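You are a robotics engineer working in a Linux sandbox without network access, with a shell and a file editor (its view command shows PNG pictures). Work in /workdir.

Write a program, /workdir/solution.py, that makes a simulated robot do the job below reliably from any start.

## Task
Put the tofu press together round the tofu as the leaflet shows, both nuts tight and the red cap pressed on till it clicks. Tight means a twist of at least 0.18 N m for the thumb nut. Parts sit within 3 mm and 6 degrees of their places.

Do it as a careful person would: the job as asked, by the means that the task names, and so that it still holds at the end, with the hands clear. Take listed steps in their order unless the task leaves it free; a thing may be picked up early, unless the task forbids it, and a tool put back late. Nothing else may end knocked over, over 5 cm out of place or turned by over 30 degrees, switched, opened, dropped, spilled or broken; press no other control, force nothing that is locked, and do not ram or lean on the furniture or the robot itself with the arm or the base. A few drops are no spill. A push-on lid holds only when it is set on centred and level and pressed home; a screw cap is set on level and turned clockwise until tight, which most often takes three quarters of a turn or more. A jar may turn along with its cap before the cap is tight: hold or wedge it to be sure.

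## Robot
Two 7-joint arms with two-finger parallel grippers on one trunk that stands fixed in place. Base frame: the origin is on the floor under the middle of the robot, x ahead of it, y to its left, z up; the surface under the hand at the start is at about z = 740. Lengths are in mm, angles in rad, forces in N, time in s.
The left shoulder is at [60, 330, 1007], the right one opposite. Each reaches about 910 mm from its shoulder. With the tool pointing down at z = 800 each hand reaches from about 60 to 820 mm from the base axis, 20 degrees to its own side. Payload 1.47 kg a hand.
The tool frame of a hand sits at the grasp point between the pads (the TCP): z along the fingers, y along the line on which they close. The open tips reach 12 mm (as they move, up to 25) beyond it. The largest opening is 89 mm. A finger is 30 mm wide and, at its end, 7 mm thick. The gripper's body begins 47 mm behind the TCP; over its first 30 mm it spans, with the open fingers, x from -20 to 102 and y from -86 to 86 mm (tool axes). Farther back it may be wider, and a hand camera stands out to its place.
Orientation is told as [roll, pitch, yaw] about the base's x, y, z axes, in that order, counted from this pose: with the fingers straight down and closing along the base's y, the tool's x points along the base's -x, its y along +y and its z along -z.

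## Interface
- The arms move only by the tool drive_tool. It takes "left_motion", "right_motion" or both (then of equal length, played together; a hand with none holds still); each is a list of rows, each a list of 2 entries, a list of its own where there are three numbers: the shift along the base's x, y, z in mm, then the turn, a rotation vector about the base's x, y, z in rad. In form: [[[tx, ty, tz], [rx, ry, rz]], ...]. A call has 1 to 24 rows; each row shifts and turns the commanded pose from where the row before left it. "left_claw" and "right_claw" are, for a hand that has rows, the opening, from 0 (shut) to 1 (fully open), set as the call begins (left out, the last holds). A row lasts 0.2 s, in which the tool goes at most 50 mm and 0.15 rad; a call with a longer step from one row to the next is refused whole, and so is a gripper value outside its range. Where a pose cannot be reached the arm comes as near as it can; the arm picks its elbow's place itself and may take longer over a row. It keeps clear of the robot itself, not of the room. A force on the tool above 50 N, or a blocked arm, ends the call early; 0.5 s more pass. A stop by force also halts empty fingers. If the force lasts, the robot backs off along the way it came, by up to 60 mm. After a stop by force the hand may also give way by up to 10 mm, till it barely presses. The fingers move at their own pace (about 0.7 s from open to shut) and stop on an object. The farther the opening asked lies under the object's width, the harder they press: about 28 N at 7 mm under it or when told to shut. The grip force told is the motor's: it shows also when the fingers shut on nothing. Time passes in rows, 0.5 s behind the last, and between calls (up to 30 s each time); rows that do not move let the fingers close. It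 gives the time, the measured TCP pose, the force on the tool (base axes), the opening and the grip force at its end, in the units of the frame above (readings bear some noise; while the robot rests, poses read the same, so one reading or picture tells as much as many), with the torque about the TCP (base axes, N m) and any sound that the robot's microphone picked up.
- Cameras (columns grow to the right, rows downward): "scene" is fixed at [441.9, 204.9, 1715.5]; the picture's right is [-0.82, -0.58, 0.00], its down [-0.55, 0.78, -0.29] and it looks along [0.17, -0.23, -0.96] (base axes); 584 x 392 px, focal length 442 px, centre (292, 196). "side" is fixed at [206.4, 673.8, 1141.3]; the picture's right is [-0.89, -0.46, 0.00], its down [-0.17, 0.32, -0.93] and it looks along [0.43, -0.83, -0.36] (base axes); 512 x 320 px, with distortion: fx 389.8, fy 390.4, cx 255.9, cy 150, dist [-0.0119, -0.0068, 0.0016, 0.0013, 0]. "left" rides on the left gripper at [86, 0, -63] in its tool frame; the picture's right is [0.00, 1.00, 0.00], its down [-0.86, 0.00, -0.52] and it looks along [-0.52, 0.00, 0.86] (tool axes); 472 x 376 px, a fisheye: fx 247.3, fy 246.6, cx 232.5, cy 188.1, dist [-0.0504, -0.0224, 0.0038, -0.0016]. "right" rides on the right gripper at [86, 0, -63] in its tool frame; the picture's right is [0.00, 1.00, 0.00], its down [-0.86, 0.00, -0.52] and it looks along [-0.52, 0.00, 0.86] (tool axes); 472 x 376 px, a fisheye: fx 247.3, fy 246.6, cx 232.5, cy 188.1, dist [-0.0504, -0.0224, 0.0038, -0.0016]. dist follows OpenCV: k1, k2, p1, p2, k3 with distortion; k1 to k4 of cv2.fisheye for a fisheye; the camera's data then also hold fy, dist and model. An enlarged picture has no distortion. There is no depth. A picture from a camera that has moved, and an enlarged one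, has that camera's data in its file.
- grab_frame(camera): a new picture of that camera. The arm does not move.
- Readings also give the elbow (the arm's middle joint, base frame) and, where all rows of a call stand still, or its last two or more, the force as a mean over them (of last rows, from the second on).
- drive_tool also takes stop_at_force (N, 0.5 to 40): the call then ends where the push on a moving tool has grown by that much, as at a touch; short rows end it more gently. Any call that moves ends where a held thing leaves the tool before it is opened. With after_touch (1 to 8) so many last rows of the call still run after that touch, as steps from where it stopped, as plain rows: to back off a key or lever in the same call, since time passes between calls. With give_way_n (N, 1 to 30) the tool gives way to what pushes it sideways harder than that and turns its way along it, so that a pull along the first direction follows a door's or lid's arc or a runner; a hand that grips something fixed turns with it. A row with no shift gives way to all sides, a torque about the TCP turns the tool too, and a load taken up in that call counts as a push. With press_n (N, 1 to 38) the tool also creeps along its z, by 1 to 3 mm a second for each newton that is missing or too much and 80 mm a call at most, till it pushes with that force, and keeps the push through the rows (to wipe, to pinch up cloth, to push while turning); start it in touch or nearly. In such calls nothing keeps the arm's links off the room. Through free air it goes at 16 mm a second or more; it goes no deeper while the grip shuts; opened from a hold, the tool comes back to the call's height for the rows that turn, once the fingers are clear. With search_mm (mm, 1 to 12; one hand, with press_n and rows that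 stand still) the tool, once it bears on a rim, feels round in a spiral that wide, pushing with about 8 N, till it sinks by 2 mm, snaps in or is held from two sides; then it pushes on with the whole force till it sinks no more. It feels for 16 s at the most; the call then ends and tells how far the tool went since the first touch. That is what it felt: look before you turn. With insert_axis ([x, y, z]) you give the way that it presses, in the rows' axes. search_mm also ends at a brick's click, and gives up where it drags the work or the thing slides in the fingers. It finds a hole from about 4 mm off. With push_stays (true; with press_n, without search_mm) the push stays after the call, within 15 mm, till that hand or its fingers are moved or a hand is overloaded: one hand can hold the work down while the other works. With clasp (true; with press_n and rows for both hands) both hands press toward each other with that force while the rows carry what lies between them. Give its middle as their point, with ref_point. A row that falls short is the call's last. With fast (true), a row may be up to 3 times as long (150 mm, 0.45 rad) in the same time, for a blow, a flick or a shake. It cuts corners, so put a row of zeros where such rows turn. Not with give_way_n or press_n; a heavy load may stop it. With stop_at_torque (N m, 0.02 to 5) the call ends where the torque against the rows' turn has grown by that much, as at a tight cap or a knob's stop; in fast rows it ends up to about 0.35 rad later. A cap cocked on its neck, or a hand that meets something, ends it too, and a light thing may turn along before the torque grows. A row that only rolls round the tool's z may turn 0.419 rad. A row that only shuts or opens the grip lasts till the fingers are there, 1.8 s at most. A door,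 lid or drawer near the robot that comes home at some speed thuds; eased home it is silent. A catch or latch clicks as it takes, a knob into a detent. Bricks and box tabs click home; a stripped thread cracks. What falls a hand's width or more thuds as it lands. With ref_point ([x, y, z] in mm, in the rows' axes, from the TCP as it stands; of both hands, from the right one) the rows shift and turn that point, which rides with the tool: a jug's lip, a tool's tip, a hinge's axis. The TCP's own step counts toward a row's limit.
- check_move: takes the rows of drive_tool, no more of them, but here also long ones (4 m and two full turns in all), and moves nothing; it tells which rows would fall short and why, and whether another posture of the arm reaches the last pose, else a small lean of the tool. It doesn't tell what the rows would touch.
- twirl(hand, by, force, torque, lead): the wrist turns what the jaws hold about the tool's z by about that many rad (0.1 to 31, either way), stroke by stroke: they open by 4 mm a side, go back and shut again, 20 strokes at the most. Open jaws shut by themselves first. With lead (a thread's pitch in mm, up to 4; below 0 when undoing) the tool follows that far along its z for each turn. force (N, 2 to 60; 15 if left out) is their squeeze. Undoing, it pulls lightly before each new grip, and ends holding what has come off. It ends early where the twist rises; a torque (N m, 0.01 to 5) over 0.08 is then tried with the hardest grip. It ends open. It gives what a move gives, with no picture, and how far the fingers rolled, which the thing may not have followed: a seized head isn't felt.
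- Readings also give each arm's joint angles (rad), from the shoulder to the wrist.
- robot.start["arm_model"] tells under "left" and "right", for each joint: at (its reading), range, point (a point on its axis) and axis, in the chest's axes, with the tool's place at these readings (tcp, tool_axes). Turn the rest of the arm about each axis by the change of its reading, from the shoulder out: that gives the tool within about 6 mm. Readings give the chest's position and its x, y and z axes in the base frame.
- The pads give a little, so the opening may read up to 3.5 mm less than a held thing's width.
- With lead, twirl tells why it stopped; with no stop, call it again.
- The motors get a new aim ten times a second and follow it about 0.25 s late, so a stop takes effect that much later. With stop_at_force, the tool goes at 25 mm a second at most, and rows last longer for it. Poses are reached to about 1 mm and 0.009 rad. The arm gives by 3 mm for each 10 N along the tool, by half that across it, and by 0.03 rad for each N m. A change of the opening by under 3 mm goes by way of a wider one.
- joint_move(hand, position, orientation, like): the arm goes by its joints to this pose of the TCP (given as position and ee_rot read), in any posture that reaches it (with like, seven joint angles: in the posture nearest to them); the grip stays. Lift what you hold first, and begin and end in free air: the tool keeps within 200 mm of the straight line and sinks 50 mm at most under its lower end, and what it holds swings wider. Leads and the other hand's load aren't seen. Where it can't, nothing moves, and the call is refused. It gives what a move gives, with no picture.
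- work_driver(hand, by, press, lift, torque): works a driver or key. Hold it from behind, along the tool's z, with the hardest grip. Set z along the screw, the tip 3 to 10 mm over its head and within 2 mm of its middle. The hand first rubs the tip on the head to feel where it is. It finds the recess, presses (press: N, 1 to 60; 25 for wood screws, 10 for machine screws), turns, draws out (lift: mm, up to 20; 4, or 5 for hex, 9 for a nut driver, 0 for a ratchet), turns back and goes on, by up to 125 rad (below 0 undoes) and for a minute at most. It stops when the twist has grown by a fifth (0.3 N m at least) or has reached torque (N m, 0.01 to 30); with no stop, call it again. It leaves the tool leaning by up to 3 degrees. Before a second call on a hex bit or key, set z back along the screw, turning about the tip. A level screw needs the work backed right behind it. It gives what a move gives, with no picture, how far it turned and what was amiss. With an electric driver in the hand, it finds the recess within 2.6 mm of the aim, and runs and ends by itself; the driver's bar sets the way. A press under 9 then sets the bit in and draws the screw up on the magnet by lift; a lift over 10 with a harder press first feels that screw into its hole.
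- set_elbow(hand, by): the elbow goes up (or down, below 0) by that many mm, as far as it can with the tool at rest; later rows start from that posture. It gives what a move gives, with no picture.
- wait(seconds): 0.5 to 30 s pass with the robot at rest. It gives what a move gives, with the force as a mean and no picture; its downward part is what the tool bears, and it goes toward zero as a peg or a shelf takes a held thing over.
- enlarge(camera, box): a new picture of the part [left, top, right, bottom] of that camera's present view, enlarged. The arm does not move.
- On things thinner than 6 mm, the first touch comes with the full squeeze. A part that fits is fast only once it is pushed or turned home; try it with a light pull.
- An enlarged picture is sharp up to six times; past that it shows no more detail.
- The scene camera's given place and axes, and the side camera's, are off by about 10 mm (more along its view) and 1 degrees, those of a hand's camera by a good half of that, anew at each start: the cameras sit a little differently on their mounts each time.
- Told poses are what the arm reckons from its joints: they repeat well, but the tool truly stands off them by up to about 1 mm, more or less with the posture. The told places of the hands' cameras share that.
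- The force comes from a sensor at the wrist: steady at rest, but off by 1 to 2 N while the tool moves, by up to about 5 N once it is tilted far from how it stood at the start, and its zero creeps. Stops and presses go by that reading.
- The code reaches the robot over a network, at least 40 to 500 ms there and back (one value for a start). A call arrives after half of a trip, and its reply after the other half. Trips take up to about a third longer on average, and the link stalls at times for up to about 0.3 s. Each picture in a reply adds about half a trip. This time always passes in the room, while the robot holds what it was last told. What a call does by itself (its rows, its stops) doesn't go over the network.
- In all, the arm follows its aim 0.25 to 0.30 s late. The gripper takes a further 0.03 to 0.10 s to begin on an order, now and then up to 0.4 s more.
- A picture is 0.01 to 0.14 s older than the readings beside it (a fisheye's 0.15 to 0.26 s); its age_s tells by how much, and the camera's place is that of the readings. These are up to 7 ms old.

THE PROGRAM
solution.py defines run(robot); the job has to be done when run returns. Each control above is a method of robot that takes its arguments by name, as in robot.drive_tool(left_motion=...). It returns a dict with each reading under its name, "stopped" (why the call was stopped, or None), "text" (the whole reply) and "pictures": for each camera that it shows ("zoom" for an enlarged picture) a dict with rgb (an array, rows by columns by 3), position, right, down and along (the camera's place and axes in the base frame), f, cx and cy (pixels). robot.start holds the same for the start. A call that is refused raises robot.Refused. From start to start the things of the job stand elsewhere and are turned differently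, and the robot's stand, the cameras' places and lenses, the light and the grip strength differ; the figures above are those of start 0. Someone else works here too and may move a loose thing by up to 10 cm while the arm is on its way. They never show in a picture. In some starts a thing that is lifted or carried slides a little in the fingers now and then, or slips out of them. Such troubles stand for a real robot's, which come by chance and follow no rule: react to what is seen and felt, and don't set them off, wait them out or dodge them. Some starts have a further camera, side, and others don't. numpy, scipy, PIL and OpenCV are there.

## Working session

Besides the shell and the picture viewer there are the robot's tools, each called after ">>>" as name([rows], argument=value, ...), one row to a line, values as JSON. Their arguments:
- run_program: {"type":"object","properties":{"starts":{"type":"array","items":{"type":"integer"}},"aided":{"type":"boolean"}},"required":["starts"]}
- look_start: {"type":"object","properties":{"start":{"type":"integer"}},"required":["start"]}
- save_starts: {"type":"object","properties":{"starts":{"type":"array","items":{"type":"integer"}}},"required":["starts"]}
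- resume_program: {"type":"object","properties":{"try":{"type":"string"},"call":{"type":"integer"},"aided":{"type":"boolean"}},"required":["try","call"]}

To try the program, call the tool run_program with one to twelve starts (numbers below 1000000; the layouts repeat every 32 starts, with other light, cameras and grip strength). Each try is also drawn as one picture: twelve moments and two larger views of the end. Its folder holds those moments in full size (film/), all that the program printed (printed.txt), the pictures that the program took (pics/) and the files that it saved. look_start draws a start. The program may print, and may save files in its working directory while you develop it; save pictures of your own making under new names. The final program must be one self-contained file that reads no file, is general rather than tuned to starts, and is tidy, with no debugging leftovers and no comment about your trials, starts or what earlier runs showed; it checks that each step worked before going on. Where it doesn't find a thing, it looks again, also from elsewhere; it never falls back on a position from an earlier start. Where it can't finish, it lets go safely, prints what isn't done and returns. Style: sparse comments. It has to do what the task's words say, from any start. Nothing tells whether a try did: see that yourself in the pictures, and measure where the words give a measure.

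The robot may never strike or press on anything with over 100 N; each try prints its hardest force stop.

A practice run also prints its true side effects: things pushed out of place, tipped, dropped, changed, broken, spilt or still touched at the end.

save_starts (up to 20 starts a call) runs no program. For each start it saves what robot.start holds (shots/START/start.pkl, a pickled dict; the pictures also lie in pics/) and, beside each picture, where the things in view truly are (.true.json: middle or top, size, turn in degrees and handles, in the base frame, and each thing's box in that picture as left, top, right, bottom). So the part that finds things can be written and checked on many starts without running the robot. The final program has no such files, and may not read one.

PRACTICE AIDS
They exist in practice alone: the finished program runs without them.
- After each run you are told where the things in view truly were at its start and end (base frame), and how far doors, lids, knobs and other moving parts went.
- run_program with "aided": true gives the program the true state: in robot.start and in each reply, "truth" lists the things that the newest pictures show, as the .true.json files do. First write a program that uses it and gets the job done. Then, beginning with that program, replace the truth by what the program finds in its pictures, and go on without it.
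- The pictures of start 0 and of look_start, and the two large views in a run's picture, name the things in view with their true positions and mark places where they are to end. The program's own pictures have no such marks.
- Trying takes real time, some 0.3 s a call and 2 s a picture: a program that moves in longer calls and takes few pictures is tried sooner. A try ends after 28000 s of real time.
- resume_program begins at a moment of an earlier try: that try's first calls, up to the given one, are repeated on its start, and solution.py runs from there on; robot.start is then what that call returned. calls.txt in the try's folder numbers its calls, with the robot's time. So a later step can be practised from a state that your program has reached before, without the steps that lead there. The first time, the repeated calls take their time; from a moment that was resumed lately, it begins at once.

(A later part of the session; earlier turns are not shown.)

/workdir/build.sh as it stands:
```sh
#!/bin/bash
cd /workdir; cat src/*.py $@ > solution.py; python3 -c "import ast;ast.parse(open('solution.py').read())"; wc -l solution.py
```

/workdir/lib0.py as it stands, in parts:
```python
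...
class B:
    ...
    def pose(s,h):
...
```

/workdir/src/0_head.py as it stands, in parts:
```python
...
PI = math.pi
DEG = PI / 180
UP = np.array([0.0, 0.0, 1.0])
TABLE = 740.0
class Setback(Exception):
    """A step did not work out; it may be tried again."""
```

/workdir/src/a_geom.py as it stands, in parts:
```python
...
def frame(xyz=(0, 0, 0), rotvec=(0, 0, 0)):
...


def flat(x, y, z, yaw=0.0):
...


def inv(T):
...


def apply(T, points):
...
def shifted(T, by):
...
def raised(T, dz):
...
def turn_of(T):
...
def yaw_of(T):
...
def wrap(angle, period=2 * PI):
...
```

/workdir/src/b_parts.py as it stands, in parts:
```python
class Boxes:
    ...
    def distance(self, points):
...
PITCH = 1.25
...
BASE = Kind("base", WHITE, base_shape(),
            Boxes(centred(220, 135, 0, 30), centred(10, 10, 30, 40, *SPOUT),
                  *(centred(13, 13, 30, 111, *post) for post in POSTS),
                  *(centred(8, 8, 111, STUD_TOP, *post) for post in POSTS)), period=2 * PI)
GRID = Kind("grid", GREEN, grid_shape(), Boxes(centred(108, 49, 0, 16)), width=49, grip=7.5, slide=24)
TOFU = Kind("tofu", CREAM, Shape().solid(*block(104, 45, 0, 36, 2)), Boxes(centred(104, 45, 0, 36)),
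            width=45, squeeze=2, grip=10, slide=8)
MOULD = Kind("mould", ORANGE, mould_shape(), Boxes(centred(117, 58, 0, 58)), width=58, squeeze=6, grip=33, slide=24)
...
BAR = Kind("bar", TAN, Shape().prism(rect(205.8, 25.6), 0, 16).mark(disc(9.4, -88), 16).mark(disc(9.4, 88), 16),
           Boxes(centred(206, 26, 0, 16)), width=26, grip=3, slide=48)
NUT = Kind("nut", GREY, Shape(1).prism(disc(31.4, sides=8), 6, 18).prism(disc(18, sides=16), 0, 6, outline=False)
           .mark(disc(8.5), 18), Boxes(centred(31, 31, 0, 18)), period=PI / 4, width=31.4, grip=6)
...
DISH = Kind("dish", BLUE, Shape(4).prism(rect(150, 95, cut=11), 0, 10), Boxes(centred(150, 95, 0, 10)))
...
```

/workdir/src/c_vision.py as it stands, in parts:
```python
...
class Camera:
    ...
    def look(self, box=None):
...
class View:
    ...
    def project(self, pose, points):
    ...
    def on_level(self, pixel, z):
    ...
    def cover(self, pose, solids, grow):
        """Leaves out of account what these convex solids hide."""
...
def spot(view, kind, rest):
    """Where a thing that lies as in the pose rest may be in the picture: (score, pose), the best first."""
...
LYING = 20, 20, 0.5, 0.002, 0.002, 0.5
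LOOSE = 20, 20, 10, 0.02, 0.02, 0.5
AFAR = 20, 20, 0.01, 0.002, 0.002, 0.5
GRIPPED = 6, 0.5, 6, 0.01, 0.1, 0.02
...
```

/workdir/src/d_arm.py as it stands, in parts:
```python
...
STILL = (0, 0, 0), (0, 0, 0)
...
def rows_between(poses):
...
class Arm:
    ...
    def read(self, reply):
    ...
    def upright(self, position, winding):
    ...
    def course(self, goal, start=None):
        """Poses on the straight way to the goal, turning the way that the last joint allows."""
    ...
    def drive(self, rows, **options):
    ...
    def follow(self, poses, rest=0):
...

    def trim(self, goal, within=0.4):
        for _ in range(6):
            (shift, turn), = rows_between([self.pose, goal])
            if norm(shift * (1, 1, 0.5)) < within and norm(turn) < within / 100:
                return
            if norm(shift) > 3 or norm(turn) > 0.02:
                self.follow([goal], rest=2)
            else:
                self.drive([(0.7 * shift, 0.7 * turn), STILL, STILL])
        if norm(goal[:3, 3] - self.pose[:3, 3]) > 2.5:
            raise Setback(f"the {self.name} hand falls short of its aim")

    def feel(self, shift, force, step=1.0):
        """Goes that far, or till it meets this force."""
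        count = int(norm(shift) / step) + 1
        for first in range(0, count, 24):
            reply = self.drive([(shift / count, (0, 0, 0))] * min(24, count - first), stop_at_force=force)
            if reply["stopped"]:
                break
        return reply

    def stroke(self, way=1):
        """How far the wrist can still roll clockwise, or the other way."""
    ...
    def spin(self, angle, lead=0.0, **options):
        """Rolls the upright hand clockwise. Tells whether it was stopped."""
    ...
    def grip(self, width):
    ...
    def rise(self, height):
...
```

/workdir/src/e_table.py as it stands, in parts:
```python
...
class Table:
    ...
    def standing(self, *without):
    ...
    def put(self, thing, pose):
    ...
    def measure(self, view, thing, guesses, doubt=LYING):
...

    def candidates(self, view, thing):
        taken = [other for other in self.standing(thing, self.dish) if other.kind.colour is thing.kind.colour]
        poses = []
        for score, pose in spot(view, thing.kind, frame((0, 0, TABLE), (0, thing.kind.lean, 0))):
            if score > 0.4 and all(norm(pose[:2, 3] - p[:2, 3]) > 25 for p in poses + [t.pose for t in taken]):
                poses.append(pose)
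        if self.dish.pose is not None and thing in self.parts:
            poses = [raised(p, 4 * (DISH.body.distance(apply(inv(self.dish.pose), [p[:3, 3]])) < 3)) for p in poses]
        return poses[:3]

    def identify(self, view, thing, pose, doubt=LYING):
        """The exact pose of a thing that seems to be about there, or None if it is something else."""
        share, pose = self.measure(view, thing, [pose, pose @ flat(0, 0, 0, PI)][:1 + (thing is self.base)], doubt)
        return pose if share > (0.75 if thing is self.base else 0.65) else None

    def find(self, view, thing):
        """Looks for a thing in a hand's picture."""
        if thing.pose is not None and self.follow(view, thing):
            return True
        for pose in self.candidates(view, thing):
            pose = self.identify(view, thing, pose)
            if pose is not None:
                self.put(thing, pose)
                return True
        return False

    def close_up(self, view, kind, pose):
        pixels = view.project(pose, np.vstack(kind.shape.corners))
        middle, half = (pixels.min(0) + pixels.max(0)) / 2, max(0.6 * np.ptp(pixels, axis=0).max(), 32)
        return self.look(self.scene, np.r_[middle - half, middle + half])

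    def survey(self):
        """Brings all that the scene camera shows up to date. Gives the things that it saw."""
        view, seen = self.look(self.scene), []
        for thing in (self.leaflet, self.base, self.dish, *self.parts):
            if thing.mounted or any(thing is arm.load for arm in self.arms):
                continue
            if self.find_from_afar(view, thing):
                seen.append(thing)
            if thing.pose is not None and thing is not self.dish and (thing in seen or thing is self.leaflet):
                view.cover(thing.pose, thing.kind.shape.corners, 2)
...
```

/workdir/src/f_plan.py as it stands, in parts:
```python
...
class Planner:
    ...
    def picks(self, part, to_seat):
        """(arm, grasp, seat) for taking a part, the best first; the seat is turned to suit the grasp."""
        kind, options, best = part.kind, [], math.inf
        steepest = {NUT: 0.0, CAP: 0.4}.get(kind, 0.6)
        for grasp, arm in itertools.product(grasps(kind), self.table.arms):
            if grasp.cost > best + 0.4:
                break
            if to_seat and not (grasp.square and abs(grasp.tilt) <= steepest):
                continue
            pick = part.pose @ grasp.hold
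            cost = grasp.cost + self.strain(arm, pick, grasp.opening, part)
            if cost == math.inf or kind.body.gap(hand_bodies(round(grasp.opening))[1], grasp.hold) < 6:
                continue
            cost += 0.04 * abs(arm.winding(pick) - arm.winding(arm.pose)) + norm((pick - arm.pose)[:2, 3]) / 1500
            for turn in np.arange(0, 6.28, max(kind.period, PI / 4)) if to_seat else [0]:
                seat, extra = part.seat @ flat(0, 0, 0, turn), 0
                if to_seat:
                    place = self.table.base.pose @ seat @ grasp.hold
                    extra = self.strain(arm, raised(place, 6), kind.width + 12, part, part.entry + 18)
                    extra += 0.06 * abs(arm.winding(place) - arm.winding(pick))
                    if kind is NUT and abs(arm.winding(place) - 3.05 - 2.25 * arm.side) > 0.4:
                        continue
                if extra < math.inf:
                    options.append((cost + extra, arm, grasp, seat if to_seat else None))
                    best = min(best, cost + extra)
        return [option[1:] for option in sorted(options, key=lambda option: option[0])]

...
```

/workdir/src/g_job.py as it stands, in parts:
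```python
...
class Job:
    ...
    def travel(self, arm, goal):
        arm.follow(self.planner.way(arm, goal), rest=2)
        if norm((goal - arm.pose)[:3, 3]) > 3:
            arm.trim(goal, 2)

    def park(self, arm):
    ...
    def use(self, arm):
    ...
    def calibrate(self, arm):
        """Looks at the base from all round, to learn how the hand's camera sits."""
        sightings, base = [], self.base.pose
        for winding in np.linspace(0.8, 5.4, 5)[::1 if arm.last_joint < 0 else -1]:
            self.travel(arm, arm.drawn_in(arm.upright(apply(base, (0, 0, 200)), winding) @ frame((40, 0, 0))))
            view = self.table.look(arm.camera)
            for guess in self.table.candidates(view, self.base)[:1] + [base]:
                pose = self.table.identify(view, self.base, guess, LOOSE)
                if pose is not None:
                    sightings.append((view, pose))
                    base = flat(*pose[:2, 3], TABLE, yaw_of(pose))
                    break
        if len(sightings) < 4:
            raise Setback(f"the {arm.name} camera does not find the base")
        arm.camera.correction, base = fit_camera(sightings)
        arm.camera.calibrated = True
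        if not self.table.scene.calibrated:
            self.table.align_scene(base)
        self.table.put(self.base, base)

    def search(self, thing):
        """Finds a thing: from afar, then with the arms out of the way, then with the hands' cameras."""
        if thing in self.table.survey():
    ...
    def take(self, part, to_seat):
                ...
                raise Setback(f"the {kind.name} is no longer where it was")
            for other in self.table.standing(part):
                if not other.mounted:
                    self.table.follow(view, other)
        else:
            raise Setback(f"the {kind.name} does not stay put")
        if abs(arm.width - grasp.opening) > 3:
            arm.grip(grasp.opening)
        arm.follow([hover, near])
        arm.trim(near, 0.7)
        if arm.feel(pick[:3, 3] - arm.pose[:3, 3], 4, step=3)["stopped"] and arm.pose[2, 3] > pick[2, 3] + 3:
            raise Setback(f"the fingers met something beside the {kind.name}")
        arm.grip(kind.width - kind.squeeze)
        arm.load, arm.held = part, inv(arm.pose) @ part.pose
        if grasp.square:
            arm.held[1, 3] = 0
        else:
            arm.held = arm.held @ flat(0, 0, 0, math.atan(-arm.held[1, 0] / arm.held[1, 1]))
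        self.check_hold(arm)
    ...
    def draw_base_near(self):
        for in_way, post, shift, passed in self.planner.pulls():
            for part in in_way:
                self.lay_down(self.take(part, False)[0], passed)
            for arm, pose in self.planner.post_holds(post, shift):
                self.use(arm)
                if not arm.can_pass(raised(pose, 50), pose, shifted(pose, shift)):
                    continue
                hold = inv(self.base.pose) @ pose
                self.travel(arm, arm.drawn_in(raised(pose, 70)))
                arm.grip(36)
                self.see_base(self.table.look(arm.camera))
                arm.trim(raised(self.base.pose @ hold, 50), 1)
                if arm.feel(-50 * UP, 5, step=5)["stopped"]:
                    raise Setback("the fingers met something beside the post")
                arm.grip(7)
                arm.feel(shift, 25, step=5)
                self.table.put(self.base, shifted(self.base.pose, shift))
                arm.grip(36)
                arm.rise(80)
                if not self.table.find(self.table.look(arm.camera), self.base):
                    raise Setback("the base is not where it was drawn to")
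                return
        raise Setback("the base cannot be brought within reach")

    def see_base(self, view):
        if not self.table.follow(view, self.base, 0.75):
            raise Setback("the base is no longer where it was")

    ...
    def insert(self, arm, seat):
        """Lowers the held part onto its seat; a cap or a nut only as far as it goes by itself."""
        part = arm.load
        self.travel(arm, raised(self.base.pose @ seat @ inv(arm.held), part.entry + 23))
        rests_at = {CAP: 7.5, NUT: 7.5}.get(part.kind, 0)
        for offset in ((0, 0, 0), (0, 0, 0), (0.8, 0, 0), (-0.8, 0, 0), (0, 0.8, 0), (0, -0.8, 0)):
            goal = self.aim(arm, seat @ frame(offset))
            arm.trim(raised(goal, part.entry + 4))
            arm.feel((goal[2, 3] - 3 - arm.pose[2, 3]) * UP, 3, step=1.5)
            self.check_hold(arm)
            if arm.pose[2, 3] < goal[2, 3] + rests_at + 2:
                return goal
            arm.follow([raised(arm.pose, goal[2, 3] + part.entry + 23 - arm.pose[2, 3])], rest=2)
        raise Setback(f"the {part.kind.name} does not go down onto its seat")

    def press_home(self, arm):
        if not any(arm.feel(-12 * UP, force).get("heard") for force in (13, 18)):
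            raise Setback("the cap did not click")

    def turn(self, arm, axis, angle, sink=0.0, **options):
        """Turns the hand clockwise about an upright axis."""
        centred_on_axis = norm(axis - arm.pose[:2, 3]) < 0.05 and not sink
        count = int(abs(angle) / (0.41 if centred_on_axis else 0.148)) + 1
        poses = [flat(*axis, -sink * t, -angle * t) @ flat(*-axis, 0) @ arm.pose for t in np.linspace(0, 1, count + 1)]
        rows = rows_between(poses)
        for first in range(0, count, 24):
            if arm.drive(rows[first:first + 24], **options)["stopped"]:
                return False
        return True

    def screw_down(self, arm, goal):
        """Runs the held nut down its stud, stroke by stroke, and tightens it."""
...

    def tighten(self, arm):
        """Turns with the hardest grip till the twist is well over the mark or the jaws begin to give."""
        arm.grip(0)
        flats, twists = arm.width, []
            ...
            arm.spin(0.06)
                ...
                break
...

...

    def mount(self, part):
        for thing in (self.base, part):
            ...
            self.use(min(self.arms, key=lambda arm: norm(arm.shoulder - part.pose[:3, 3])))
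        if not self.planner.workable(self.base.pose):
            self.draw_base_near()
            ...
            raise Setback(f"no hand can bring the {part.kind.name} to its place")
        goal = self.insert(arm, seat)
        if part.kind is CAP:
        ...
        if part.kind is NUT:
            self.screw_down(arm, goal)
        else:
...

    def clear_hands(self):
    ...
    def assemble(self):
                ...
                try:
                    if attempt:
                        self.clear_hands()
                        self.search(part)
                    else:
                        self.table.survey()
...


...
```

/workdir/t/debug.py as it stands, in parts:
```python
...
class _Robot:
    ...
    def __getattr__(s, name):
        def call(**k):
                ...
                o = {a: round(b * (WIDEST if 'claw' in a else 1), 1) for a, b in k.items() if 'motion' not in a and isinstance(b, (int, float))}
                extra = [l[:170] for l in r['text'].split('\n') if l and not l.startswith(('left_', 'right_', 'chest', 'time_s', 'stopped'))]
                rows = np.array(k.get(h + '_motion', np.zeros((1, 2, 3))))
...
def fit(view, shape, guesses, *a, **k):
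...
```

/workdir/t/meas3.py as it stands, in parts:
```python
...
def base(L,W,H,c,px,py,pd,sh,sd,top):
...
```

View /workdir/t/a.png

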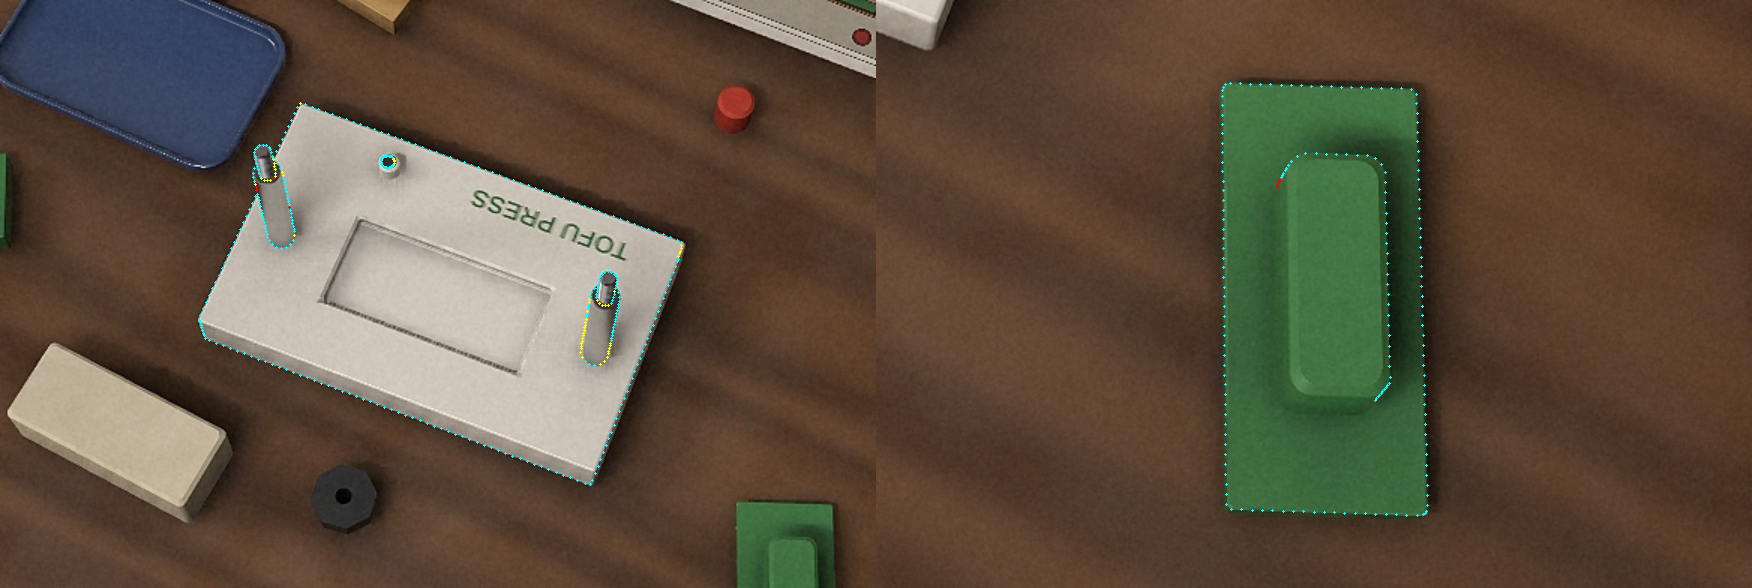

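```bash
cd /workdir && awk -F'[][ ]' '$2>=66 && $2<=129' runs/013_start1/trace.txt | grep -v ' fit ' | sed 's/ el \[[^]]*\]//' | cut -c1-230
```

```text
[66 131s] chose left tilt 0 cost 0.00 
[67 138s]   . l 13 [ 1.2 -1.4 -0.4]  [502.3, 29.5, 846.7] F [-0.7, 0.3, 0.3] M 0.0 w 37.6 0.2 j7 0.536  left joints allow a turn about the tool's z of: [4.014, -2.793]
[68 139s]   . l 1 [0. 0. 0.] {'left_claw': 38.0} [502.3, 29.5, 846.8] F [-0.7, 0.3, 0.4] M 0.0 w 37.6 0.0 j7 0.536  left joints allow a turn about the tool's z of: [4.014, -2.793]
[69 139s] look left v032
[70 139s] chose left tilt 0 cost 0.00 
[71 143s]   . l 3 [ -0.2   0.5 -54.9]  [501.9, 29.3, 791.7] F [-0.5, -0.3, 0.4] M 0.01 w 37.6 0.0 j7 0.524  left joints allow a turn about the tool's z of: [4.712, -2.618]
[72 145s]   . l 3 [0.2 0.5 0.2]  [501.9, 29.3, 791.9] F [-0.4, -0.1, 0.1] M 0.01 w 37.6 0.0 j7 0.524  left joints allow a turn about the tool's z of: [4.712, -2.618]
[73 146s]   . l 3 [0.2 0.5 0. ]  [502.1, 30.5, 792.1] F [-0.6, -0.2, 0.1] M 0.0 w 37.6 0.1 j7 0.522  left joints allow a turn about the tool's z of: [4.712, -2.618]
[74 149s]   . l 8 [  0.   -0.5 -22.2] {'stop_at_force': 4} [502.5, 29.8, 769.4] F [-0.3, 0.2, 0.0] M 0.02 w 37.6 0.1 j7 0.494  left joints allow a turn about the tool's z of: [4.712, -2.618]
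[75 150s]   . l 1 [0. 0. 0.] {'left_claw': 13.0} [502.5, 29.7, 769.5] F [-0.6, 0.1, 0.2] M 0.01 w 20.0 27.8 j7 0.494  left joints allow a turn about the tool's z of: [4.712, -2.618]
[76 152s]   . l 3 [ 0.  0. 25.]  [502.1, 29.6, 795.2] F [-0.1, 0.3, 0.3] M 0.01 w 20.0 28.1 j7 0.522  left joints allow a turn about the tool's z of: [4.712, -2.618]
[76 152s] -- insert left real 177
[77 155s]   . l 11 [183.3 115.9  37.4]  [685.6, 145.7, 831.6] F [-0.2, -0.3, 0.3] M 0.01 w 19.6 27.9 j7 -0.026  left joints allow a turn about the tool's z of: [3.316, -3.142]
[78 155s] look left v033
[78 155s]    moved spout cap [685. 147. 813.] 55.0 0
[79 157s]   . l 3 [ -2.5   1.2 -19.1]  [682.9, 147.2, 813.2] F [-0.1, 0.6, 0.2] M 0.02 w 19.6 27.8 j7 -0.044  left joints allow a turn about the tool's z of: [3.665, -3.142]
[80 158s]   . l 3 [ 0.2 -0.2 -0.5]  [682.8, 147.0, 812.2] F [-0.7, 0.2, -0.2] M 0.01 w 19.6 28.0 j7 -0.038  left joints allow a turn about the tool's z of: [3.665, -3.142]
[81 160s]   . l 12 [  0.    0.  -16.7] {'stop_at_force': 3} [683.7, 147.1, 806.7] F [0.0, 0.0, -0.2] M 0.01 w 19.6 27.8 j7 -0.038 stopped in row 7 (left hand): the force on th left joints allow a turn about the tool's z of: [3.665
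[82 164s]   . l 13 [  0.   0. -12.] {'stop_at_force': 13} [684.0, 146.8, 800.2] F [-0.7, 0.4, 6.0] M 0.01 w 19.6 27.6 j7 -0.04  left joints allow a turn about the tool's z of: [3.665, -3.142]
[83 167s]   . l 13 [  0.   0. -12.] {'stop_at_force': 18} [685.0, 147.2, 796.8] F [-7.8, 2.4, 19.6] M 0.04 w 19.6 27.8 j7 -0.04  left joints allow a turn about the tool's z of: [3.665, -3.142] heard: snap
[84 169s]   . l 1 [0. 0. 0.] {'left_claw': 31.6} [685.0, 147.2, 796.7] F [-0.2, -0.1, 0.0] M 0.01 w 31.6 0.0 j7 -0.037  left joints allow a turn about the tool's z of: [3.665, -3.142]
[85 171s]   . l 5 [ 0.  0. 65.]  [684.0, 146.9, 849.6] F [-0.3, 0.1, 0.0] M 0.01 w 31.6 0.1 j7 -0.009  left joints allow a turn about the tool's z of: [3.316, -3.142]
[85 171s] -- verify left cap real 208
[86 171s] look left v034
[86 171s]    moved spout cap [684. 148. 780.] 51.0 0
[87 171s] look scene v035
[88 171s] look scene v036
[88 171s] == mount grid real 214
[88 171s] -- take grid real 214
[89 171s] chose left tilt 20 cost 0.50 
[90 179s]   . l 15 [-139.7  233.5   -4.6]  [543.9, 380.1, 844.6] F [-1.3, 0.3, 0.2] M 0.07 w 31.6 0.0 j7 -1.892  left joints allow a turn about the tool's z of: [1.222, -5.061]
[91 180s]   . l 1 [0. 0. 0.] {'left_claw': 67.0} [543.9, 380.1, 844.6] F [-1.3, 0.4, 0.2] M 0.06 w 66.8 0.1 j7 -1.89  left joints allow a turn about the tool's z of: [1.222, -5.061]
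[92 180s] look left v037
[93 180s] chose left tilt 20 cost 0.50 
[94 184s]   . l 3 [ 21.7  -8.4 -54.9]  [565.3, 371.7, 789.6] F [-1.0, -0.1, 0.3] M 0.05 w 66.8 0.0 j7 -2.007  left joints allow a turn about the tool's z of: [1.047, -5.236]
[95 186s]   . l 6 [  2.9  -5.  -15.4] {'stop_at_force': 4} [568.5, 366.6, 774.0] F [-0.8, 0.2, 0.2] M 0.05 w 66.8 0.1 j7 -2.03  left joints allow a turn about the tool's z of: [1.047, -5.236]
[96 188s]   . l 1 [0. 0. 0.] {'left_claw': 42.0} [568.6, 366.7, 774.3] F [-1.0, 0.2, 0.3] M 0.05 w 49.6 27.3 j7 -2.03  left joints allow a turn about the tool's z of: [1.047, -5.236]
[97 189s]   . l 3 [ 0.  0. 25.]  [568.8, 366.5, 798.4] F [-0.8, -0.2, -0.8] M 0.06 w 49.6 27.4 j7 -1.981  left joints allow a turn about the tool's z of: [1.222, -5.061]
[97 189s] -- insert left real 234
[98 193s]   . l 16 [  61.3 -284.8   28.6]  [629.3, 82.1, 827.2] F [-0.6, 0.6, -0.6] M 0.04 w 49.6 26.9 j7 -1.738  left joints allow a turn about the tool's z of: [1.396, -4.887]
[99 193s] look left v038
[99 193s]    moved drain grid [629.  96. 801.] 93.0 0
[100 195s]   . l 3 [  2.6  -1.1 -18.6]  [632.4, 81.8, 808.4] F [-0.7, 0.4, -0.6] M 0.05 w 49.6 27.7 j7 -1.745  left joints allow a turn about the tool's z of: [1.396, -4.887]
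[101 197s]   . l 3 [-0.3 -0.6  0.1]  [631.9, 80.4, 808.4] F [-1.0, 0.4, -0.5] M 0.06 w 49.6 27.5 j7 -1.744  left joints allow a turn about the tool's z of: [1.396, -4.887]
[102 198s]   . l 3 [0.  0.4 0.1]  [631.4, 81.4, 809.4] F [-1.1, -0.2, -0.8] M 0.06 w 49.6 27.2 j7 -1.745  left joints allow a turn about the tool's z of: [1.396, -4.887]
[103 200s]   . l 3 [ 0.4 -0.3 -0.6]  [632.6, 80.6, 808.4] F [-0.7, 0.0, -0.4] M 0.05 w 49.6 27.3 j7 -1.751  left joints allow a turn about the tool's z of: [1.396, -4.887]
[104 201s]   . l 3 [-0.5  0.3  0.1]  [632.5, 80.7, 808.2] F [-0.6, 0.1, -0.5] M 0.04 w 49.2 27.1 j7 -1.744  left joints allow a turn about the tool's z of: [1.396, -4.887]
[105 202s]   . l 3 [-0.4  0.2  0.3]  [631.1, 81.0, 808.8] F [-0.8, -0.1, -0.7] M 0.05 w 49.2 27.5 j7 -1.756  left joints allow a turn about the tool's z of: [1.396, -4.887]
[106 205s]   . l 9 [  0.    0.  -13.2] {'stop_at_force': 3} [631.6, 81.6, 798.7] F [-0.7, -0.1, 0.1] M 0.06 w 49.2 27.2 j7 -1.777 stopped in row 9 (left hand): the force on th left joints allow a turn about the tool's z of: [1.396
[107 206s]   . l 1 [0. 0. 0.] {'left_claw': 61.2} [631.6, 81.6, 798.7] F [-0.6, 0.1, 0.1] M 0.04 w 61.6 0.0 j7 -1.777  left joints allow a turn about the tool's z of: [1.396, -4.887]
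[108 208s]   . l 5 [ 0.  0. 65.]  [631.7, 81.5, 863.5] F [-0.8, -0.2, 0.0] M 0.05 w 61.6 0.0 j7 -1.684  left joints allow a turn about the tool's z of: [1.571, -4.887]
[108 208s] -- verify left grid real 268
[109 208s] look left v039
[109 208s]    moved drain grid [631.  95. 772.] 94.0 0
[110 208s] look scene v040
[111 208s] look scene v041
[111 208s] == mount tofu real 275
[111 208s] -- take tofu real 275
[112 208s] chose left tilt 10 cost 0.17 
[113 215s]   . l 12 [-153.1  141.9    0.4]  [478.3, 224.1, 864.5] F [-0.3, 0.0, 0.3] M 0.02 w 61.6 0.1 j7 -1.62  left joints allow a turn about the tool's z of: [1.396, -5.236]
[114 217s]   . l 1 [0. 0. 0.] {'left_claw': 63.0} [478.3, 224.0, 864.5] F [-0.3, -0.1, 0.2] M 0.02 w 63.6 0.0 j7 -1.62  left joints allow a turn about the tool's z of: [1.396, -5.236]
[115 217s] look left v042
[116 217s] chose left tilt 10 cost 0.17 
[117 220s]   . l 3 [ 18.3  -9.4 -55.8]  [496.9, 214.1, 808.1] F [-0.4, -0.2, 0.7] M 0.01 w 63.6 0.1 j7 -1.876  left joints allow a turn about the tool's z of: [1.222, -5.236]
[118 223s]   . l 11 [ -0.7  -5.3 -32.4] {'stop_at_force': 4} [496.4, 209.1, 776.3] F [-0.4, 0.2, 0.3] M 0.02 w 63.6 0.1 j7 -1.955  left joints allow a turn about the tool's z of: [1.222, -5.236]
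[119 224s]   . l 1 [0. 0. 0.] {'left_claw': 43.0} [495.2, 208.8, 777.0] F [-0.3, -0.9, -0.2] M 0.01 w 44.4 6.2 j7 -1.953  left joints allow a turn about the tool's z of: [1.222, -5.236]
[120 226s]   . l 3 [ 0.  0. 25.]  [495.1, 209.1, 801.0] F [-0.6, -0.2, -1.8] M 0.0 w 44.0 6.5 j7 -1.878  left joints allow a turn about the tool's z of: [1.222, -5.236]
[120 226s] -- insert left real 297
[121 229s]   . l 13 [ 118.6 -104.2   39. ]  [614.2, 104.4, 840.7] F [-0.6, -0.2, -1.2] M 0.03 w 44.0 6.2 j7 -1.571  left joints allow a turn about the tool's z of: [1.571, -4.887]
[122 229s] look left v043
[122 229s]    moved firm tofu block [614. 107. 822.] -85.0 0
[122 229s] !! SETBACK the base is no longer where it was
[122 229s] -- clear_hands real 306
[123 232s]   . l 4 [ 0.  0. 30.]  [613.8, 104.7, 870.3] F [-0.5, 0.2, -1.3] M 0.02 w 44.0 6.7 j7 -1.546  left joints allow a turn about the tool's z of: [1.745, -4.887]
[123 232s] -- lay_down left real 309
[125 235s]   . l 12 [-178.5   54.2  -80.3]  [436.1, 158.9, 790.5] F [-0.4, 0.2, -1.8] M 0.02 w 44.0 6.1 j7 -2.471  left joints allow a turn about the tool's z of: [0.524, -5.934]
[126 239s]   . l 15 [  0.   0. -14.] {'stop_at_force': 2.5} [435.9, 158.6, 777.2] F [0.0, 0.4, -0.3] M 0.02 w 44.4 6.5 j7 -2.503 stopped in row 15 (left hand): the force on t left joints allow a turn about the tool's z of: [0.524,
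[127 240s]   . l 1 [0. 0. 0.] {'left_claw': 56.4} [435.9, 158.6, 777.2] F [-0.4, 0.0, 0.8] M 0.02 w 56.0 0.1 j7 -2.503  left joints allow a turn about the tool's z of: [0.524, -5.934]
[128 242s]   . l 5 [ 0.  0. 65.]  [436.0, 159.2, 842.7] F [-0.1, 0.1, -0.1] M 0.01 w 56.0 0.0 j7 -2.335  left joints allow a turn about the tool's z of: [0.698, -5.934]
[129 246s]   . l 16 [-136.1  240.8  164.3]  [300.2, 399.9, 1006.7] F [-0.5, -0.4, 0.3] M 0.01 w 56.0 0.0 j7 -1.705  left joints allow a turn about the tool's z of: [2.618, -6.283]
[129 246s] -- search tofu real 333
```

```bash
cd /workdir && cat > t/e1.py <<'E'

def run(robot):
    np.set_printoptions(precision=2, suppress=True, linewidth=170)
    job=Job(robot);arm=job.arms[0];T=job.table
    T.base.pose=flat(639,96,740,93.5*DEG)
    goal=arm.upright((630,95,900),2.9)
    arm.follow(arm.course(goal),2)
    cmd=goal.copy();rng=np.random.default_rng(0);first=None
    for i in range(22):
        d=rng.normal(0,.4,3) if i<12 else np.array([0,0,6.*(-1)**i]) if i<18 else np.zeros(3)
        if i==0:d*=0
        r=arm.drive([(d,(0,0,0)),STILL,STILL]);cmd=shifted(cmd,d)
        v=T.look(arm.camera)
        q,p=fit(v,BASE.shape,[first] if first is not None else T.candidates(v,T.base)[:1]+[T.base.pose],LOOSE if first is None else (20,20,10,.02,.02,.5))
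        if first is None:first=p
        true=first@inv(p)@arm.pose
        print(i,d,'told-cmd',(arm.pose-cmd)[:3,3],turn_of(arm.pose@inv(cmd))*1000,'seen-told',(true-arm.pose)[:3,3],turn_of(true@inv(arm.pose))*1000,round(q,2),r['left_joint angles'])
E
./build.sh t/e1.py
```

```text
1271 solution.py
```

>>> run_program(starts=[1], aided=true)

```text
start 1: the program ran to its end; ended at 47 s after 45 calls; force stops 0; side effects: none; picture: runs/014_start1/film.png
truly, at the start (base frame, mm): press base middle [639.0, 96.0, 807.0], turned 94.0 degrees; drain grid middle [563.0, 379.0, 748.0], turned 118.0 degrees; firm tofu block middle [498.0, 210.0, 758.0], turned -93.0 degrees; tofu mould middle [659.0, -266.0, 769.0], turned -5.0 degrees; press plate middle [563.0, -132.0, 757.0], turned 23.0 degrees; cross bar middle [799.0, 290.0, 748.0], turned -98.0 degrees; thumb nut middle [516.0, 92.0, 749.0], turned 166.0 degrees; thumb nut middle [425.0, 7.0, 749.0], turned 28.0 degrees; spout cap middle [806.0, -1.0, 750.0], turned 56.0 degrees; tofu dish middle [695.0, 310.0, 745.0], turned -90.0 degrees
truly, at the end (base frame, mm): press base middle [639.0, 96.0, 807.0], turned 94.0 degrees; drain grid middle [563.0, 379.0, 748.0], turned 118.0 degrees; firm tofu block middle [498.0, 210.0, 758.0], turned -93.0 degrees; tofu mould middle [659.0, -266.0, 769.0], turned -5.0 degrees; press plate middle [563.0, -132.0, 757.0], turned 23.0 degrees; cross bar middle [799.0, 290.0, 748.0], turned -98.0 degrees; thumb nut middle [516.0, 92.0, 749.0], turned 166.0 degrees; thumb nut middle [425.0, 7.0, 749.0], turned 28.0 degrees; spout cap middle [806.0, -1.0, 750.0], turned 56.0 degrees; tofu dish middle [695.0, 310.0, 745.0], turned -90.0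 degrees; leaflet middle [951.0, 81.0, 873.0], turned -88.0 degrees
02  0.12 -0.05] [ 0.   -1.34 -0.59] 0.97 [0.646, 0.579, -0.339, 1.477, 0.208, 1.119, -0.367]
8 [ 0.36  0.04 -0.3 ] told-cmd [ 0.29  0.8  -0.85] [-3.98 -2.04 -2.02] seen-told [-0.03  0.08 -0.07] [ 0.24 -1.61 -0.87] 0.97 [0.646, 0.579, -0.339, 1.477, 0.208, 1.119, -0.367]
9 [-0.37 -0.18  0.09] told-cmd [ 0.66  0.98 -0.93] [-3.98 -2.04 -2.02] seen-told [-0.02  0.11 -0.07] [ 0.13 -1.4  -0.83] 0.96 [0.646, 0.579, -0.34, 1.477, 0.208, 1.119, -0.367]
10 [-0.4  -0.08 -0.06] told-cmd [-0.03  0.47 -0.97] [-3.98 -2.04 -2.02] seen-told [-0.26  0.27 -0.08] [ 0.41 -1.92 -1.03] 0.98 [0.648, 0.576, -0.339, 1.48, 0.208, 1.117, -0.367]
11 [0.22 0.09 0.14] told-cmd [-0.15  0.38 -1.11] [-3.98 -2.04 -2.02] seen-told [-0.27  0.22 -0.1 ] [ 0.62 -1.99 -1.07] 0.96 [0.648, 0.576, -0.339, 1.48, 0.208, 1.117, -0.367]
12 [0. 0. 6.] told-cmd [ 0.65  1.08 -0.91] [-3.98 -2.04 -2.02] seen-told [-0.24 -0.07  0.06] [ 0.52 -0.64 -0.62] 0.95 [0.646, 0.572, -0.34, 1.468, 0.204, 1.133, -0.365]
13 [ 0.  0. -6.] told-cmd [-0.15  0.38 -0.91] [-3.98 -2.04 -2.02] seen-told [-0.04 -0.11 -0.07] [ 0.61 -2.36 -0.78] 0.96 [0.646, 0.576, -0.337, 1.48, 0.206, 1.117, -0.365]
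14 [0. 0. 6.] told-cmd [ 0.55  0.98 -0.71] [-3.98 -2.04 -2.02] seen-told [-0.01 -0.05  0.06] [ 0.39 -1.43 -0.66] 0.95 [0.644, 0.571, -0.339, 1.47, 0.202, 1.133, -0.365]
15 [ 0.  0. -6.] told-cmd [-0.05  0.28 -1.11] [-3.98 -2.04 -2.02] seen-told [-0.17  0.12  0.01] [ 0.6  -1.81 -0.79] 0.97 [0.646, 0.576, -0.335, 1.48, 0.204, 1.117, -0.365]
16 [0. 0. 6.] told-cmd [ 0.35  1.08 -0.71] [-3.98 -2.04 -2.02] seen-told [-0.25  0.11 -0.14] [ 0.37 -1.39 -0.81] 0.96 [0.642, 0.571, -0.335, 1.47, 0.202, 1.133, -0.363]
17 [ 0.  0. -6.] told-cmd [-0.35  0.48 -1.11] [-3.98 -2.04 -2.02] seen-told [-0.14  0.18 -0.18] [ 0.75 -1.13 -0.55] 0.96 [0.644, 0.574, -0.333, 1.48, 0.202, 1.117, -0.363]
18 [0. 0. 0.] told-cmd [-0.35  0.58 -1.01] [-3.98 -2.04 -2.02] seen-told [-0.15  0.2  -0.14] [ 0.77 -1.64 -0.45] 0.97 [0.644, 0.574, -0.333, 1.48, 0.202, 1.117, -0.363]
19 [0. 0. 0.] told-cmd [-0.35  0.58 -1.01] [-3.98 -2.04 -2.02] seen-told [-0.08  0.21 -0.18] [ 0.77 -1.24 -0.33] 0.97 [0.644, 0.574, -0.333, 1.48, 0.202, 1.117, -0.363]
20 [0. 0. 0.] told-cmd [-0.35  0.58 -1.01] [-3.98 -2.04 -2.02] seen-told [-0.07  0.25 -0.17] [ 0.57 -1.11 -0.45] 0.96 [0.644, 0.574, -0.333, 1.48, 0.202, 1.117, -0.363]
21 [0. 0. 0.] told-cmd [-0.35  0.58 -1.01] [-3.98 -2.04 -2.02] seen-told [-0.16  0.18 -0.15] [ 0.61 -1.64 -0.39] 0.97 [0.644, 0.574, -0.333, 1.48, 0.202, 1.117, -0.363]
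```

```bash
cd /workdir && cat runs/014_start1/printed.txt
```

```text
0 [ 0. -0.  0.] told-cmd [ 0.4  0.6 -0.8] [-3.98 -2.04 -2.02] seen-told [0. 0. 0.] [0. 0. 0.] 0.95 [0.648, 0.578, -0.34, 1.475, 0.208, 1.122, -0.367]
1 [ 0.04 -0.21  0.14] told-cmd [ 0.36  0.81 -0.94] [-3.98 -2.04 -2.02] seen-told [-0.11 -0.01  0.02] [ 0.06 -0.76 -0.1 ] 0.97 [0.648, 0.578, -0.34, 1.475, 0.208, 1.122, -0.367]
2 [ 0.52  0.38 -0.28] told-cmd [ 0.74  0.74 -0.86] [-3.98 -2.04 -2.02] seen-told [-0.34 -0.15  0.02] [ 0.06 -2.5  -1.23] 0.95 [0.644, 0.581, -0.34, 1.47, 0.208, 1.124, -0.368]
3 [-0.51 -0.25  0.02] told-cmd [ 0.04  0.58 -0.68] [-3.98 -2.04 -2.02] seen-told [-0.21  0.15 -0.07] [ 0.11 -1.04 -0.55] 0.95 [0.646, 0.578, -0.34, 1.475, 0.208, 1.122, -0.367]
4 [-0.93 -0.09 -0.5 ] told-cmd [ 0.37  0.17 -1.18] [-3.98 -2.04 -2.02] seen-told [-0.38  0.22  0.14] [ 0.3  -2.05 -1.11] 0.97 [0.648, 0.576, -0.34, 1.48, 0.208, 1.117, -0.367]
5 [-0.29 -0.22 -0.13] told-cmd [ 0.67  0.39 -1.05] [-3.98 -2.04 -2.02] seen-told [-0.39  0.22  0.08] [ 0.3  -2.19 -1.12] 0.97 [0.648, 0.576, -0.34, 1.48, 0.208, 1.117, -0.367]
6 [ 0.16  0.42 -0.05] told-cmd [-0.1   0.87 -0.9 ] [-3.98 -2.04 -2.02] seen-told [-0.17 -0.06 -0.02] [ 0.39 -1.62 -0.81] 0.96 [0.648, 0.574, -0.34, 1.485, 0.206, 1.115, -0.367]
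7 [ 0.55 -0.27  0.14] told-cmd [ 0.65  0.84 -1.14] [-3.98 -2.04 -2.02] seen-told [ 0.02  0.12 -0.05] [ 0.   -1.34 -0.59] 0.97 [0.646, 0.579, -0.339, 1.477, 0.208, 1.119, -0.367]
8 [ 0.36  0.04 -0.3 ] told-cmd [ 0.29  0.8  -0.85] [-3.98 -2.04 -2.02] seen-told [-0.03  0.08 -0.07] [ 0.24 -1.61 -0.87] 0.97 [0.646, 0.579, -0.339, 1.477, 0.208, 1.119, -0.367]
9 [-0.37 -0.18  0.09] told-cmd [ 0.66  0.98 -0.93] [-3.98 -2.04 -2.02] seen-told [-0.02  0.11 -0.07] [ 0.13 -1.4  -0.83] 0.96 [0.646, 0.579, -0.34, 1.477, 0.208, 1.119, -0.367]
10 [-0.4  -0.08 -0.06] told-cmd [-0.03  0.47 -0.97] [-3.98 -2.04 -2.02] seen-told [-0.26  0.27 -0.08] [ 0.41 -1.92 -1.03] 0.98 [0.648, 0.576, -0.339, 1.48, 0.208, 1.117, -0.367]
11 [0.22 0.09 0.14] told-cmd [-0.15  0.38 -1.11] [-3.98 -2.04 -2.02] seen-told [-0.27  0.22 -0.1 ] [ 0.62 -1.99 -1.07] 0.96 [0.648, 0.576, -0.339, 1.48, 0.208, 1.117, -0.367]
12 [0. 0. 6.] told-cmd [ 0.65  1.08 -0.91] [-3.98 -2.04 -2.02] seen-told [-0.24 -0.07  0.06] [ 0.52 -0.64 -0.62] 0.95 [0.646, 0.572, -0.34, 1.468, 0.204, 1.133, -0.365]
13 [ 0.  0. -6.] told-cmd [-0.15  0.38 -0.91] [-3.98 -2.04 -2.02] seen-told [-0.04 -0.11 -0.07] [ 0.61 -2.36 -0.78] 0.96 [0.646, 0.576, -0.337, 1.48, 0.206, 1.117, -0.365]
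14 [0. 0. 6.] told-cmd [ 0.55  0.98 -0.71] [-3.98 -2.04 -2.02] seen-told [-0.01 -0.05  0.06] [ 0.39 -1.43 -0.66] 0.95 [0.644, 0.571, -0.339, 1.47, 0.202, 1.133, -0.365]
15 [ 0.  0. -6.] told-cmd [-0.05  0.28 -1.11] [-3.98 -2.04 -2.02] seen-told [-0.17  0.12  0.01] [ 0.6  -1.81 -0.79] 0.97 [0.646, 0.576, -0.335, 1.48, 0.204, 1.117, -0.365]
16 [0. 0. 6.] told-cmd [ 0.35  1.08 -0.71] [-3.98 -2.04 -2.02] seen-told [-0.25  0.11 -0.14] [ 0.37 -1.39 -0.81] 0.96 [0.642, 0.571, -0.335, 1.47, 0.202, 1.133, -0.363]
17 [ 0.  0. -6.] told-cmd [-0.35  0.48 -1.11] [-3.98 -2.04 -2.02] seen-told [-0.14  0.18 -0.18] [ 0.75 -1.13 -0.55] 0.96 [0.644, 0.574, -0.333, 1.48, 0.202, 1.117, -0.363]
18 [0. 0. 0.] told-cmd [-0.35  0.58 -1.01] [-3.98 -2.04 -2.02] seen-told [-0.15  0.2  -0.14] [ 0.77 -1.64 -0.45] 0.97 [0.644, 0.574, -0.333, 1.48, 0.202, 1.117, -0.363]
19 [0. 0. 0.] told-cmd [-0.35  0.58 -1.01] [-3.98 -2.04 -2.02] seen-told [-0.08  0.21 -0.18] [ 0.77 -1.24 -0.33] 0.97 [0.644, 0.574, -0.333, 1.48, 0.202, 1.117, -0.363]
20 [0. 0. 0.] told-cmd [-0.35  0.58 -1.01] [-3.98 -2.04 -2.02] seen-told [-0.07  0.25 -0.17] [ 0.57 -1.11 -0.45] 0.96 [0.644, 0.574, -0.333, 1.48, 0.202, 1.117, -0.363]
21 [0. 0. 0.] told-cmd [-0.35  0.58 -1.01] [-3.98 -2.04 -2.02] seen-told [-0.16  0.18 -0.15] [ 0.61 -1.64 -0.39] 0.97 [0.644, 0.574, -0.333, 1.48, 0.202, 1.117, -0.363]
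```

```bash
cd /workdir && cat > t/ed.py <<'E'
def sub(f,a,b,n=1):
    p='/workdir/'+f;s=open(p).read()
    assert s.count(a)>=1,(f,a)
    assert n!=1 or s.count(a)==1,(f,a,s.count(a))
    open(p,'w').write(s.replace(a,b))
def between(f,a,b,new):
    p='/workdir/'+f;s=open(p).read();i=s.index(a);j=s.index(b,i+len(a)) if b else len(s)
    open(p,'w').write(s[:i]+new+s[j:])
E
cat > /tmp/p.py <<'E'
exec(open('/workdir/t/ed.py').read())
sub('src/c_vision.py','AFAR = 20, 20, 0.01, 0.002, 0.002, 0.5','AFAR = 20, 20, 30, 0.02, 0.02, 0.5')
sub('src/b_parts.py','squeeze=2, grip=10','squeeze=1.6, grip=10')
between('src/d_arm.py','    def trim(','    def feel(','''    def settle(self, goal, steps):
        """Comes down to the goal in steps, so that the scatter of the joints averages out."""
        self.follow([raised(goal, 2 * steps)], rest=2)
        for step in range(steps):
            (shift, turn), = rows_between([self.pose, raised(goal, 2 * (steps - step))])
            gain = 1 if norm(shift) > 2 else 1 / (step + 2)
            self.drive([(gain * shift - 2 * UP, gain * turn), STILL])
        if norm(goal[:3, 3] - self.pose[:3, 3]) > 3:
            raise Setback(f"the {self.name} hand falls short of its aim")

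''')
between('src/e_table.py','    def candidates(',None,'''    def candidates(self, view, thing):
        taken = [other.pose for other in self.standing(thing)
                 if other.kind.colour is thing.kind.colour and thing.kind is not GRID]
        poses = []
        for score, pose in spot(view, thing.kind, frame((0, 0, TABLE), (0, thing.kind.lean, 0))):
            if score > 0.4 and all(norm((pose - other)[:2, 3]) > 25 for other in poses + taken):
                poses.append(pose)
        if self.dish.pose is not None and thing in self.parts:
            poses = [raised(p, 4 * (DISH.body.distance(apply(inv(self.dish.pose), [p[:3, 3]])) < 3)) for p in poses]
        return poses[:3]

    def identify(self, view, thing, pose, doubt=LYING):
        """The exact pose of a thing that seems to be about there, or None if it is something else."""
        share, pose = self.measure(view, thing, [pose, pose @ flat(0, 0, 0, PI)][:1 + (thing is self.base)], doubt)
        return pose if share > (0.72 if thing is self.base else 0.65) else None

    def find(self, view, thing):
        """Looks for a thing in a hand's picture."""
        if thing.pose is not None and self.follow(view, thing):
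            return True
        for pose in self.candidates(view, thing):
            pose = self.identify(view, thing, pose)
            if pose is not None:
                self.put(thing, pose)
                return True
        return thing.pose is not None and self.follow(view, thing, 0.65)

    def close_up(self, view, kind, pose):
        pixels = view.project(pose, np.vstack(kind.shape.corners))
        middle, half = (pixels.min(0) + pixels.max(0)) / 2, max(0.6 * np.ptp(pixels, axis=0).max(), 32)
        return self.look(self.scene, np.r_[middle - half, middle + half])

    def survey(self):
        """Brings all that the scene camera shows up to date. Gives the things that it saw."""
        view, seen = self.look(self.scene), []
        for thing in (self.leaflet, self.base, self.dish, *self.parts)[:None if self.scene.calibrated else 2]:
            if thing.mounted or any(thing is arm.load for arm in self.arms):
                continue
            if self.find_from_afar(view, thing):
                seen.append(thing)
            if thing.pose is not None and thing is not self.dish and (thing in seen or thing is self.leaflet):
                view.cover(thing.pose, thing.kind.shape.corners, 2)
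        return seen

    def find_from_afar(self, view, thing):
        guesses = self.candidates(view, thing)
        for guess in guesses if thing.pose is not None else []:
            turn = wrap(yaw_of(guess) - yaw_of(thing.pose), PI)
            if norm((guess - thing.pose)[:2, 3]) < 14 and (abs(turn) < 0.15 or thing.kind.period < PI):
                return True
        for guess in guesses:
            if thing in (self.leaflet, self.dish):
                pose = fit(view, thing.kind.shape, [guess])[1]
            else:
                pose = self.identify(self.close_up(view, thing.kind, guess), thing, guess, AFAR)
                if pose is None:
                    continue
                pose = flat(*view.on_level(view.project(pose, [(0, 0, 0)])[0], guess[2, 3]), yaw_of(pose))
            self.put(thing, pose)
            return True
        return False

    def align_scene(self):
        """Corrects the scene camera's pose, so that it sees the base where a hand measured it."""
        view = self.look(self.scene)
        self.scene.calibrated = True
        for guess in self.candidates(view, self.base):
            guess = flat(*guess[:3, 3], yaw_of(self.base.pose))
            share, seen = fit(self.close_up(view, BASE, guess), BASE.shape, [guess], AFAR)
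            if share > 0.6:
                self.scene.correction = inv(view.told) @ self.base.pose @ inv(seen) @ view.pose
                self.leaflet.pose = None
                return
''')
sub('src/f_plan.py','cost += 0.04 * abs','cost += 0.06 * abs')
sub('src/f_plan.py','extra += 0.06 * abs','extra += 0.05 * abs')
f='src/g_job.py'
sub(f,'            arm.trim(goal, 2)','            arm.settle(goal, 0)')
sub(f,'''        if not self.table.scene.calibrated:
            self.table.align_scene(base)
        self.table.put(self.base, base)
''','''        self.table.put(self.base, base)
''')
sub(f,'''        arm.follow([hover, near])
        arm.trim(near, 0.7)
''','''        if norm((hover - arm.pose)[:3, 3]) > 8:
            arm.follow([hover])
        arm.settle(near, 1 if kind.period == PI else 2)
''')
sub(f,'arm.trim(raised(self.base.pose @ hold, 50), 1)','arm.settle(raised(self.base.pose @ hold, 50), 1)')
sub(f,'if not self.table.follow(view, self.base, 0.75):','if not self.table.find(view, self.base):')
sub(f,'''                if not self.table.find(self.table.look(arm.camera), self.base):
                    raise Setback("the base is not where it was drawn to")
''','''                self.see_base(self.table.look(arm.camera))
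''')
sub(f,'arm.trim(raised(goal, part.entry + 4))','arm.settle(raised(goal, part.entry + 4), 3 if part.kind in (GRID, BAR, NUT) else 1)')
sub(f,'arm.feel(-12 * UP, force).get("heard") for force in (13, 18)','arm.feel(-18 * UP, force).get("heard") for force in (16, 22)')
between(f,'    def turn(self','    def tighten(','''    def screw_down(self, arm):
        """Runs the held nut down its stud, stroke by stroke, and tightens it."""
        nut = arm.load
        arm.spin(arm.stroke(), PITCH, stop_at_torque=0.15)
        arm.load, nut.pose = None, arm.pose @ arm.held
        for _ in range(14):
            arm.grip(NUT.width + 11)
            arm.spin(-(arm.stroke(-1) // NUT.period) * NUT.period)
            arm.grip(NUT.width - 3)
            if arm.spin(arm.stroke(), PITCH, stop_at_torque=0.15) and self.tighten(arm):
                arm.grip(NUT.width + 12)
                arm.rise(65)
                return
        raise Setback("the nut does not get tight")

''')
sub(f,'self.screw_down(arm, goal)','self.screw_down(arm)')
sub(f,'        goal = self.insert(arm, seat)','        self.insert(arm, seat)')
sub(f,'                return goal\n','                return\n')
between(f,'    def mount(','        if not self.planner.workable','''    def get_bearings(self):
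        self.search(self.base)
        arm = self.arms[bool(self.base.pose[1, 3] < 0)]
        self.use(arm)
        self.park(arm)
        self.table.align_scene()

    def mount(self, part):
        if part.pose is None:
            self.search(part)
''')
sub(f,'''                    if attempt:
                        self.clear_hands()
                        self.search(part)
''','''                    if not self.table.scene.calibrated:
                        self.get_bearings()
                    if attempt:
                        self.clear_hands()
                        self.search(part)
''')
sub('t/debug.py',"if l and not l.startswith(('left_', 'right_', 'chest', 'time_s', 'stopped'))","if l and not l.startswith(('left_', 'right_', 'chest', 'time_s', 'stopped')) and 'joints allow' not in l")
E
python3 /tmp/p.py && ./build.sh t/debug.py
```

```text
1325 solution.py
```

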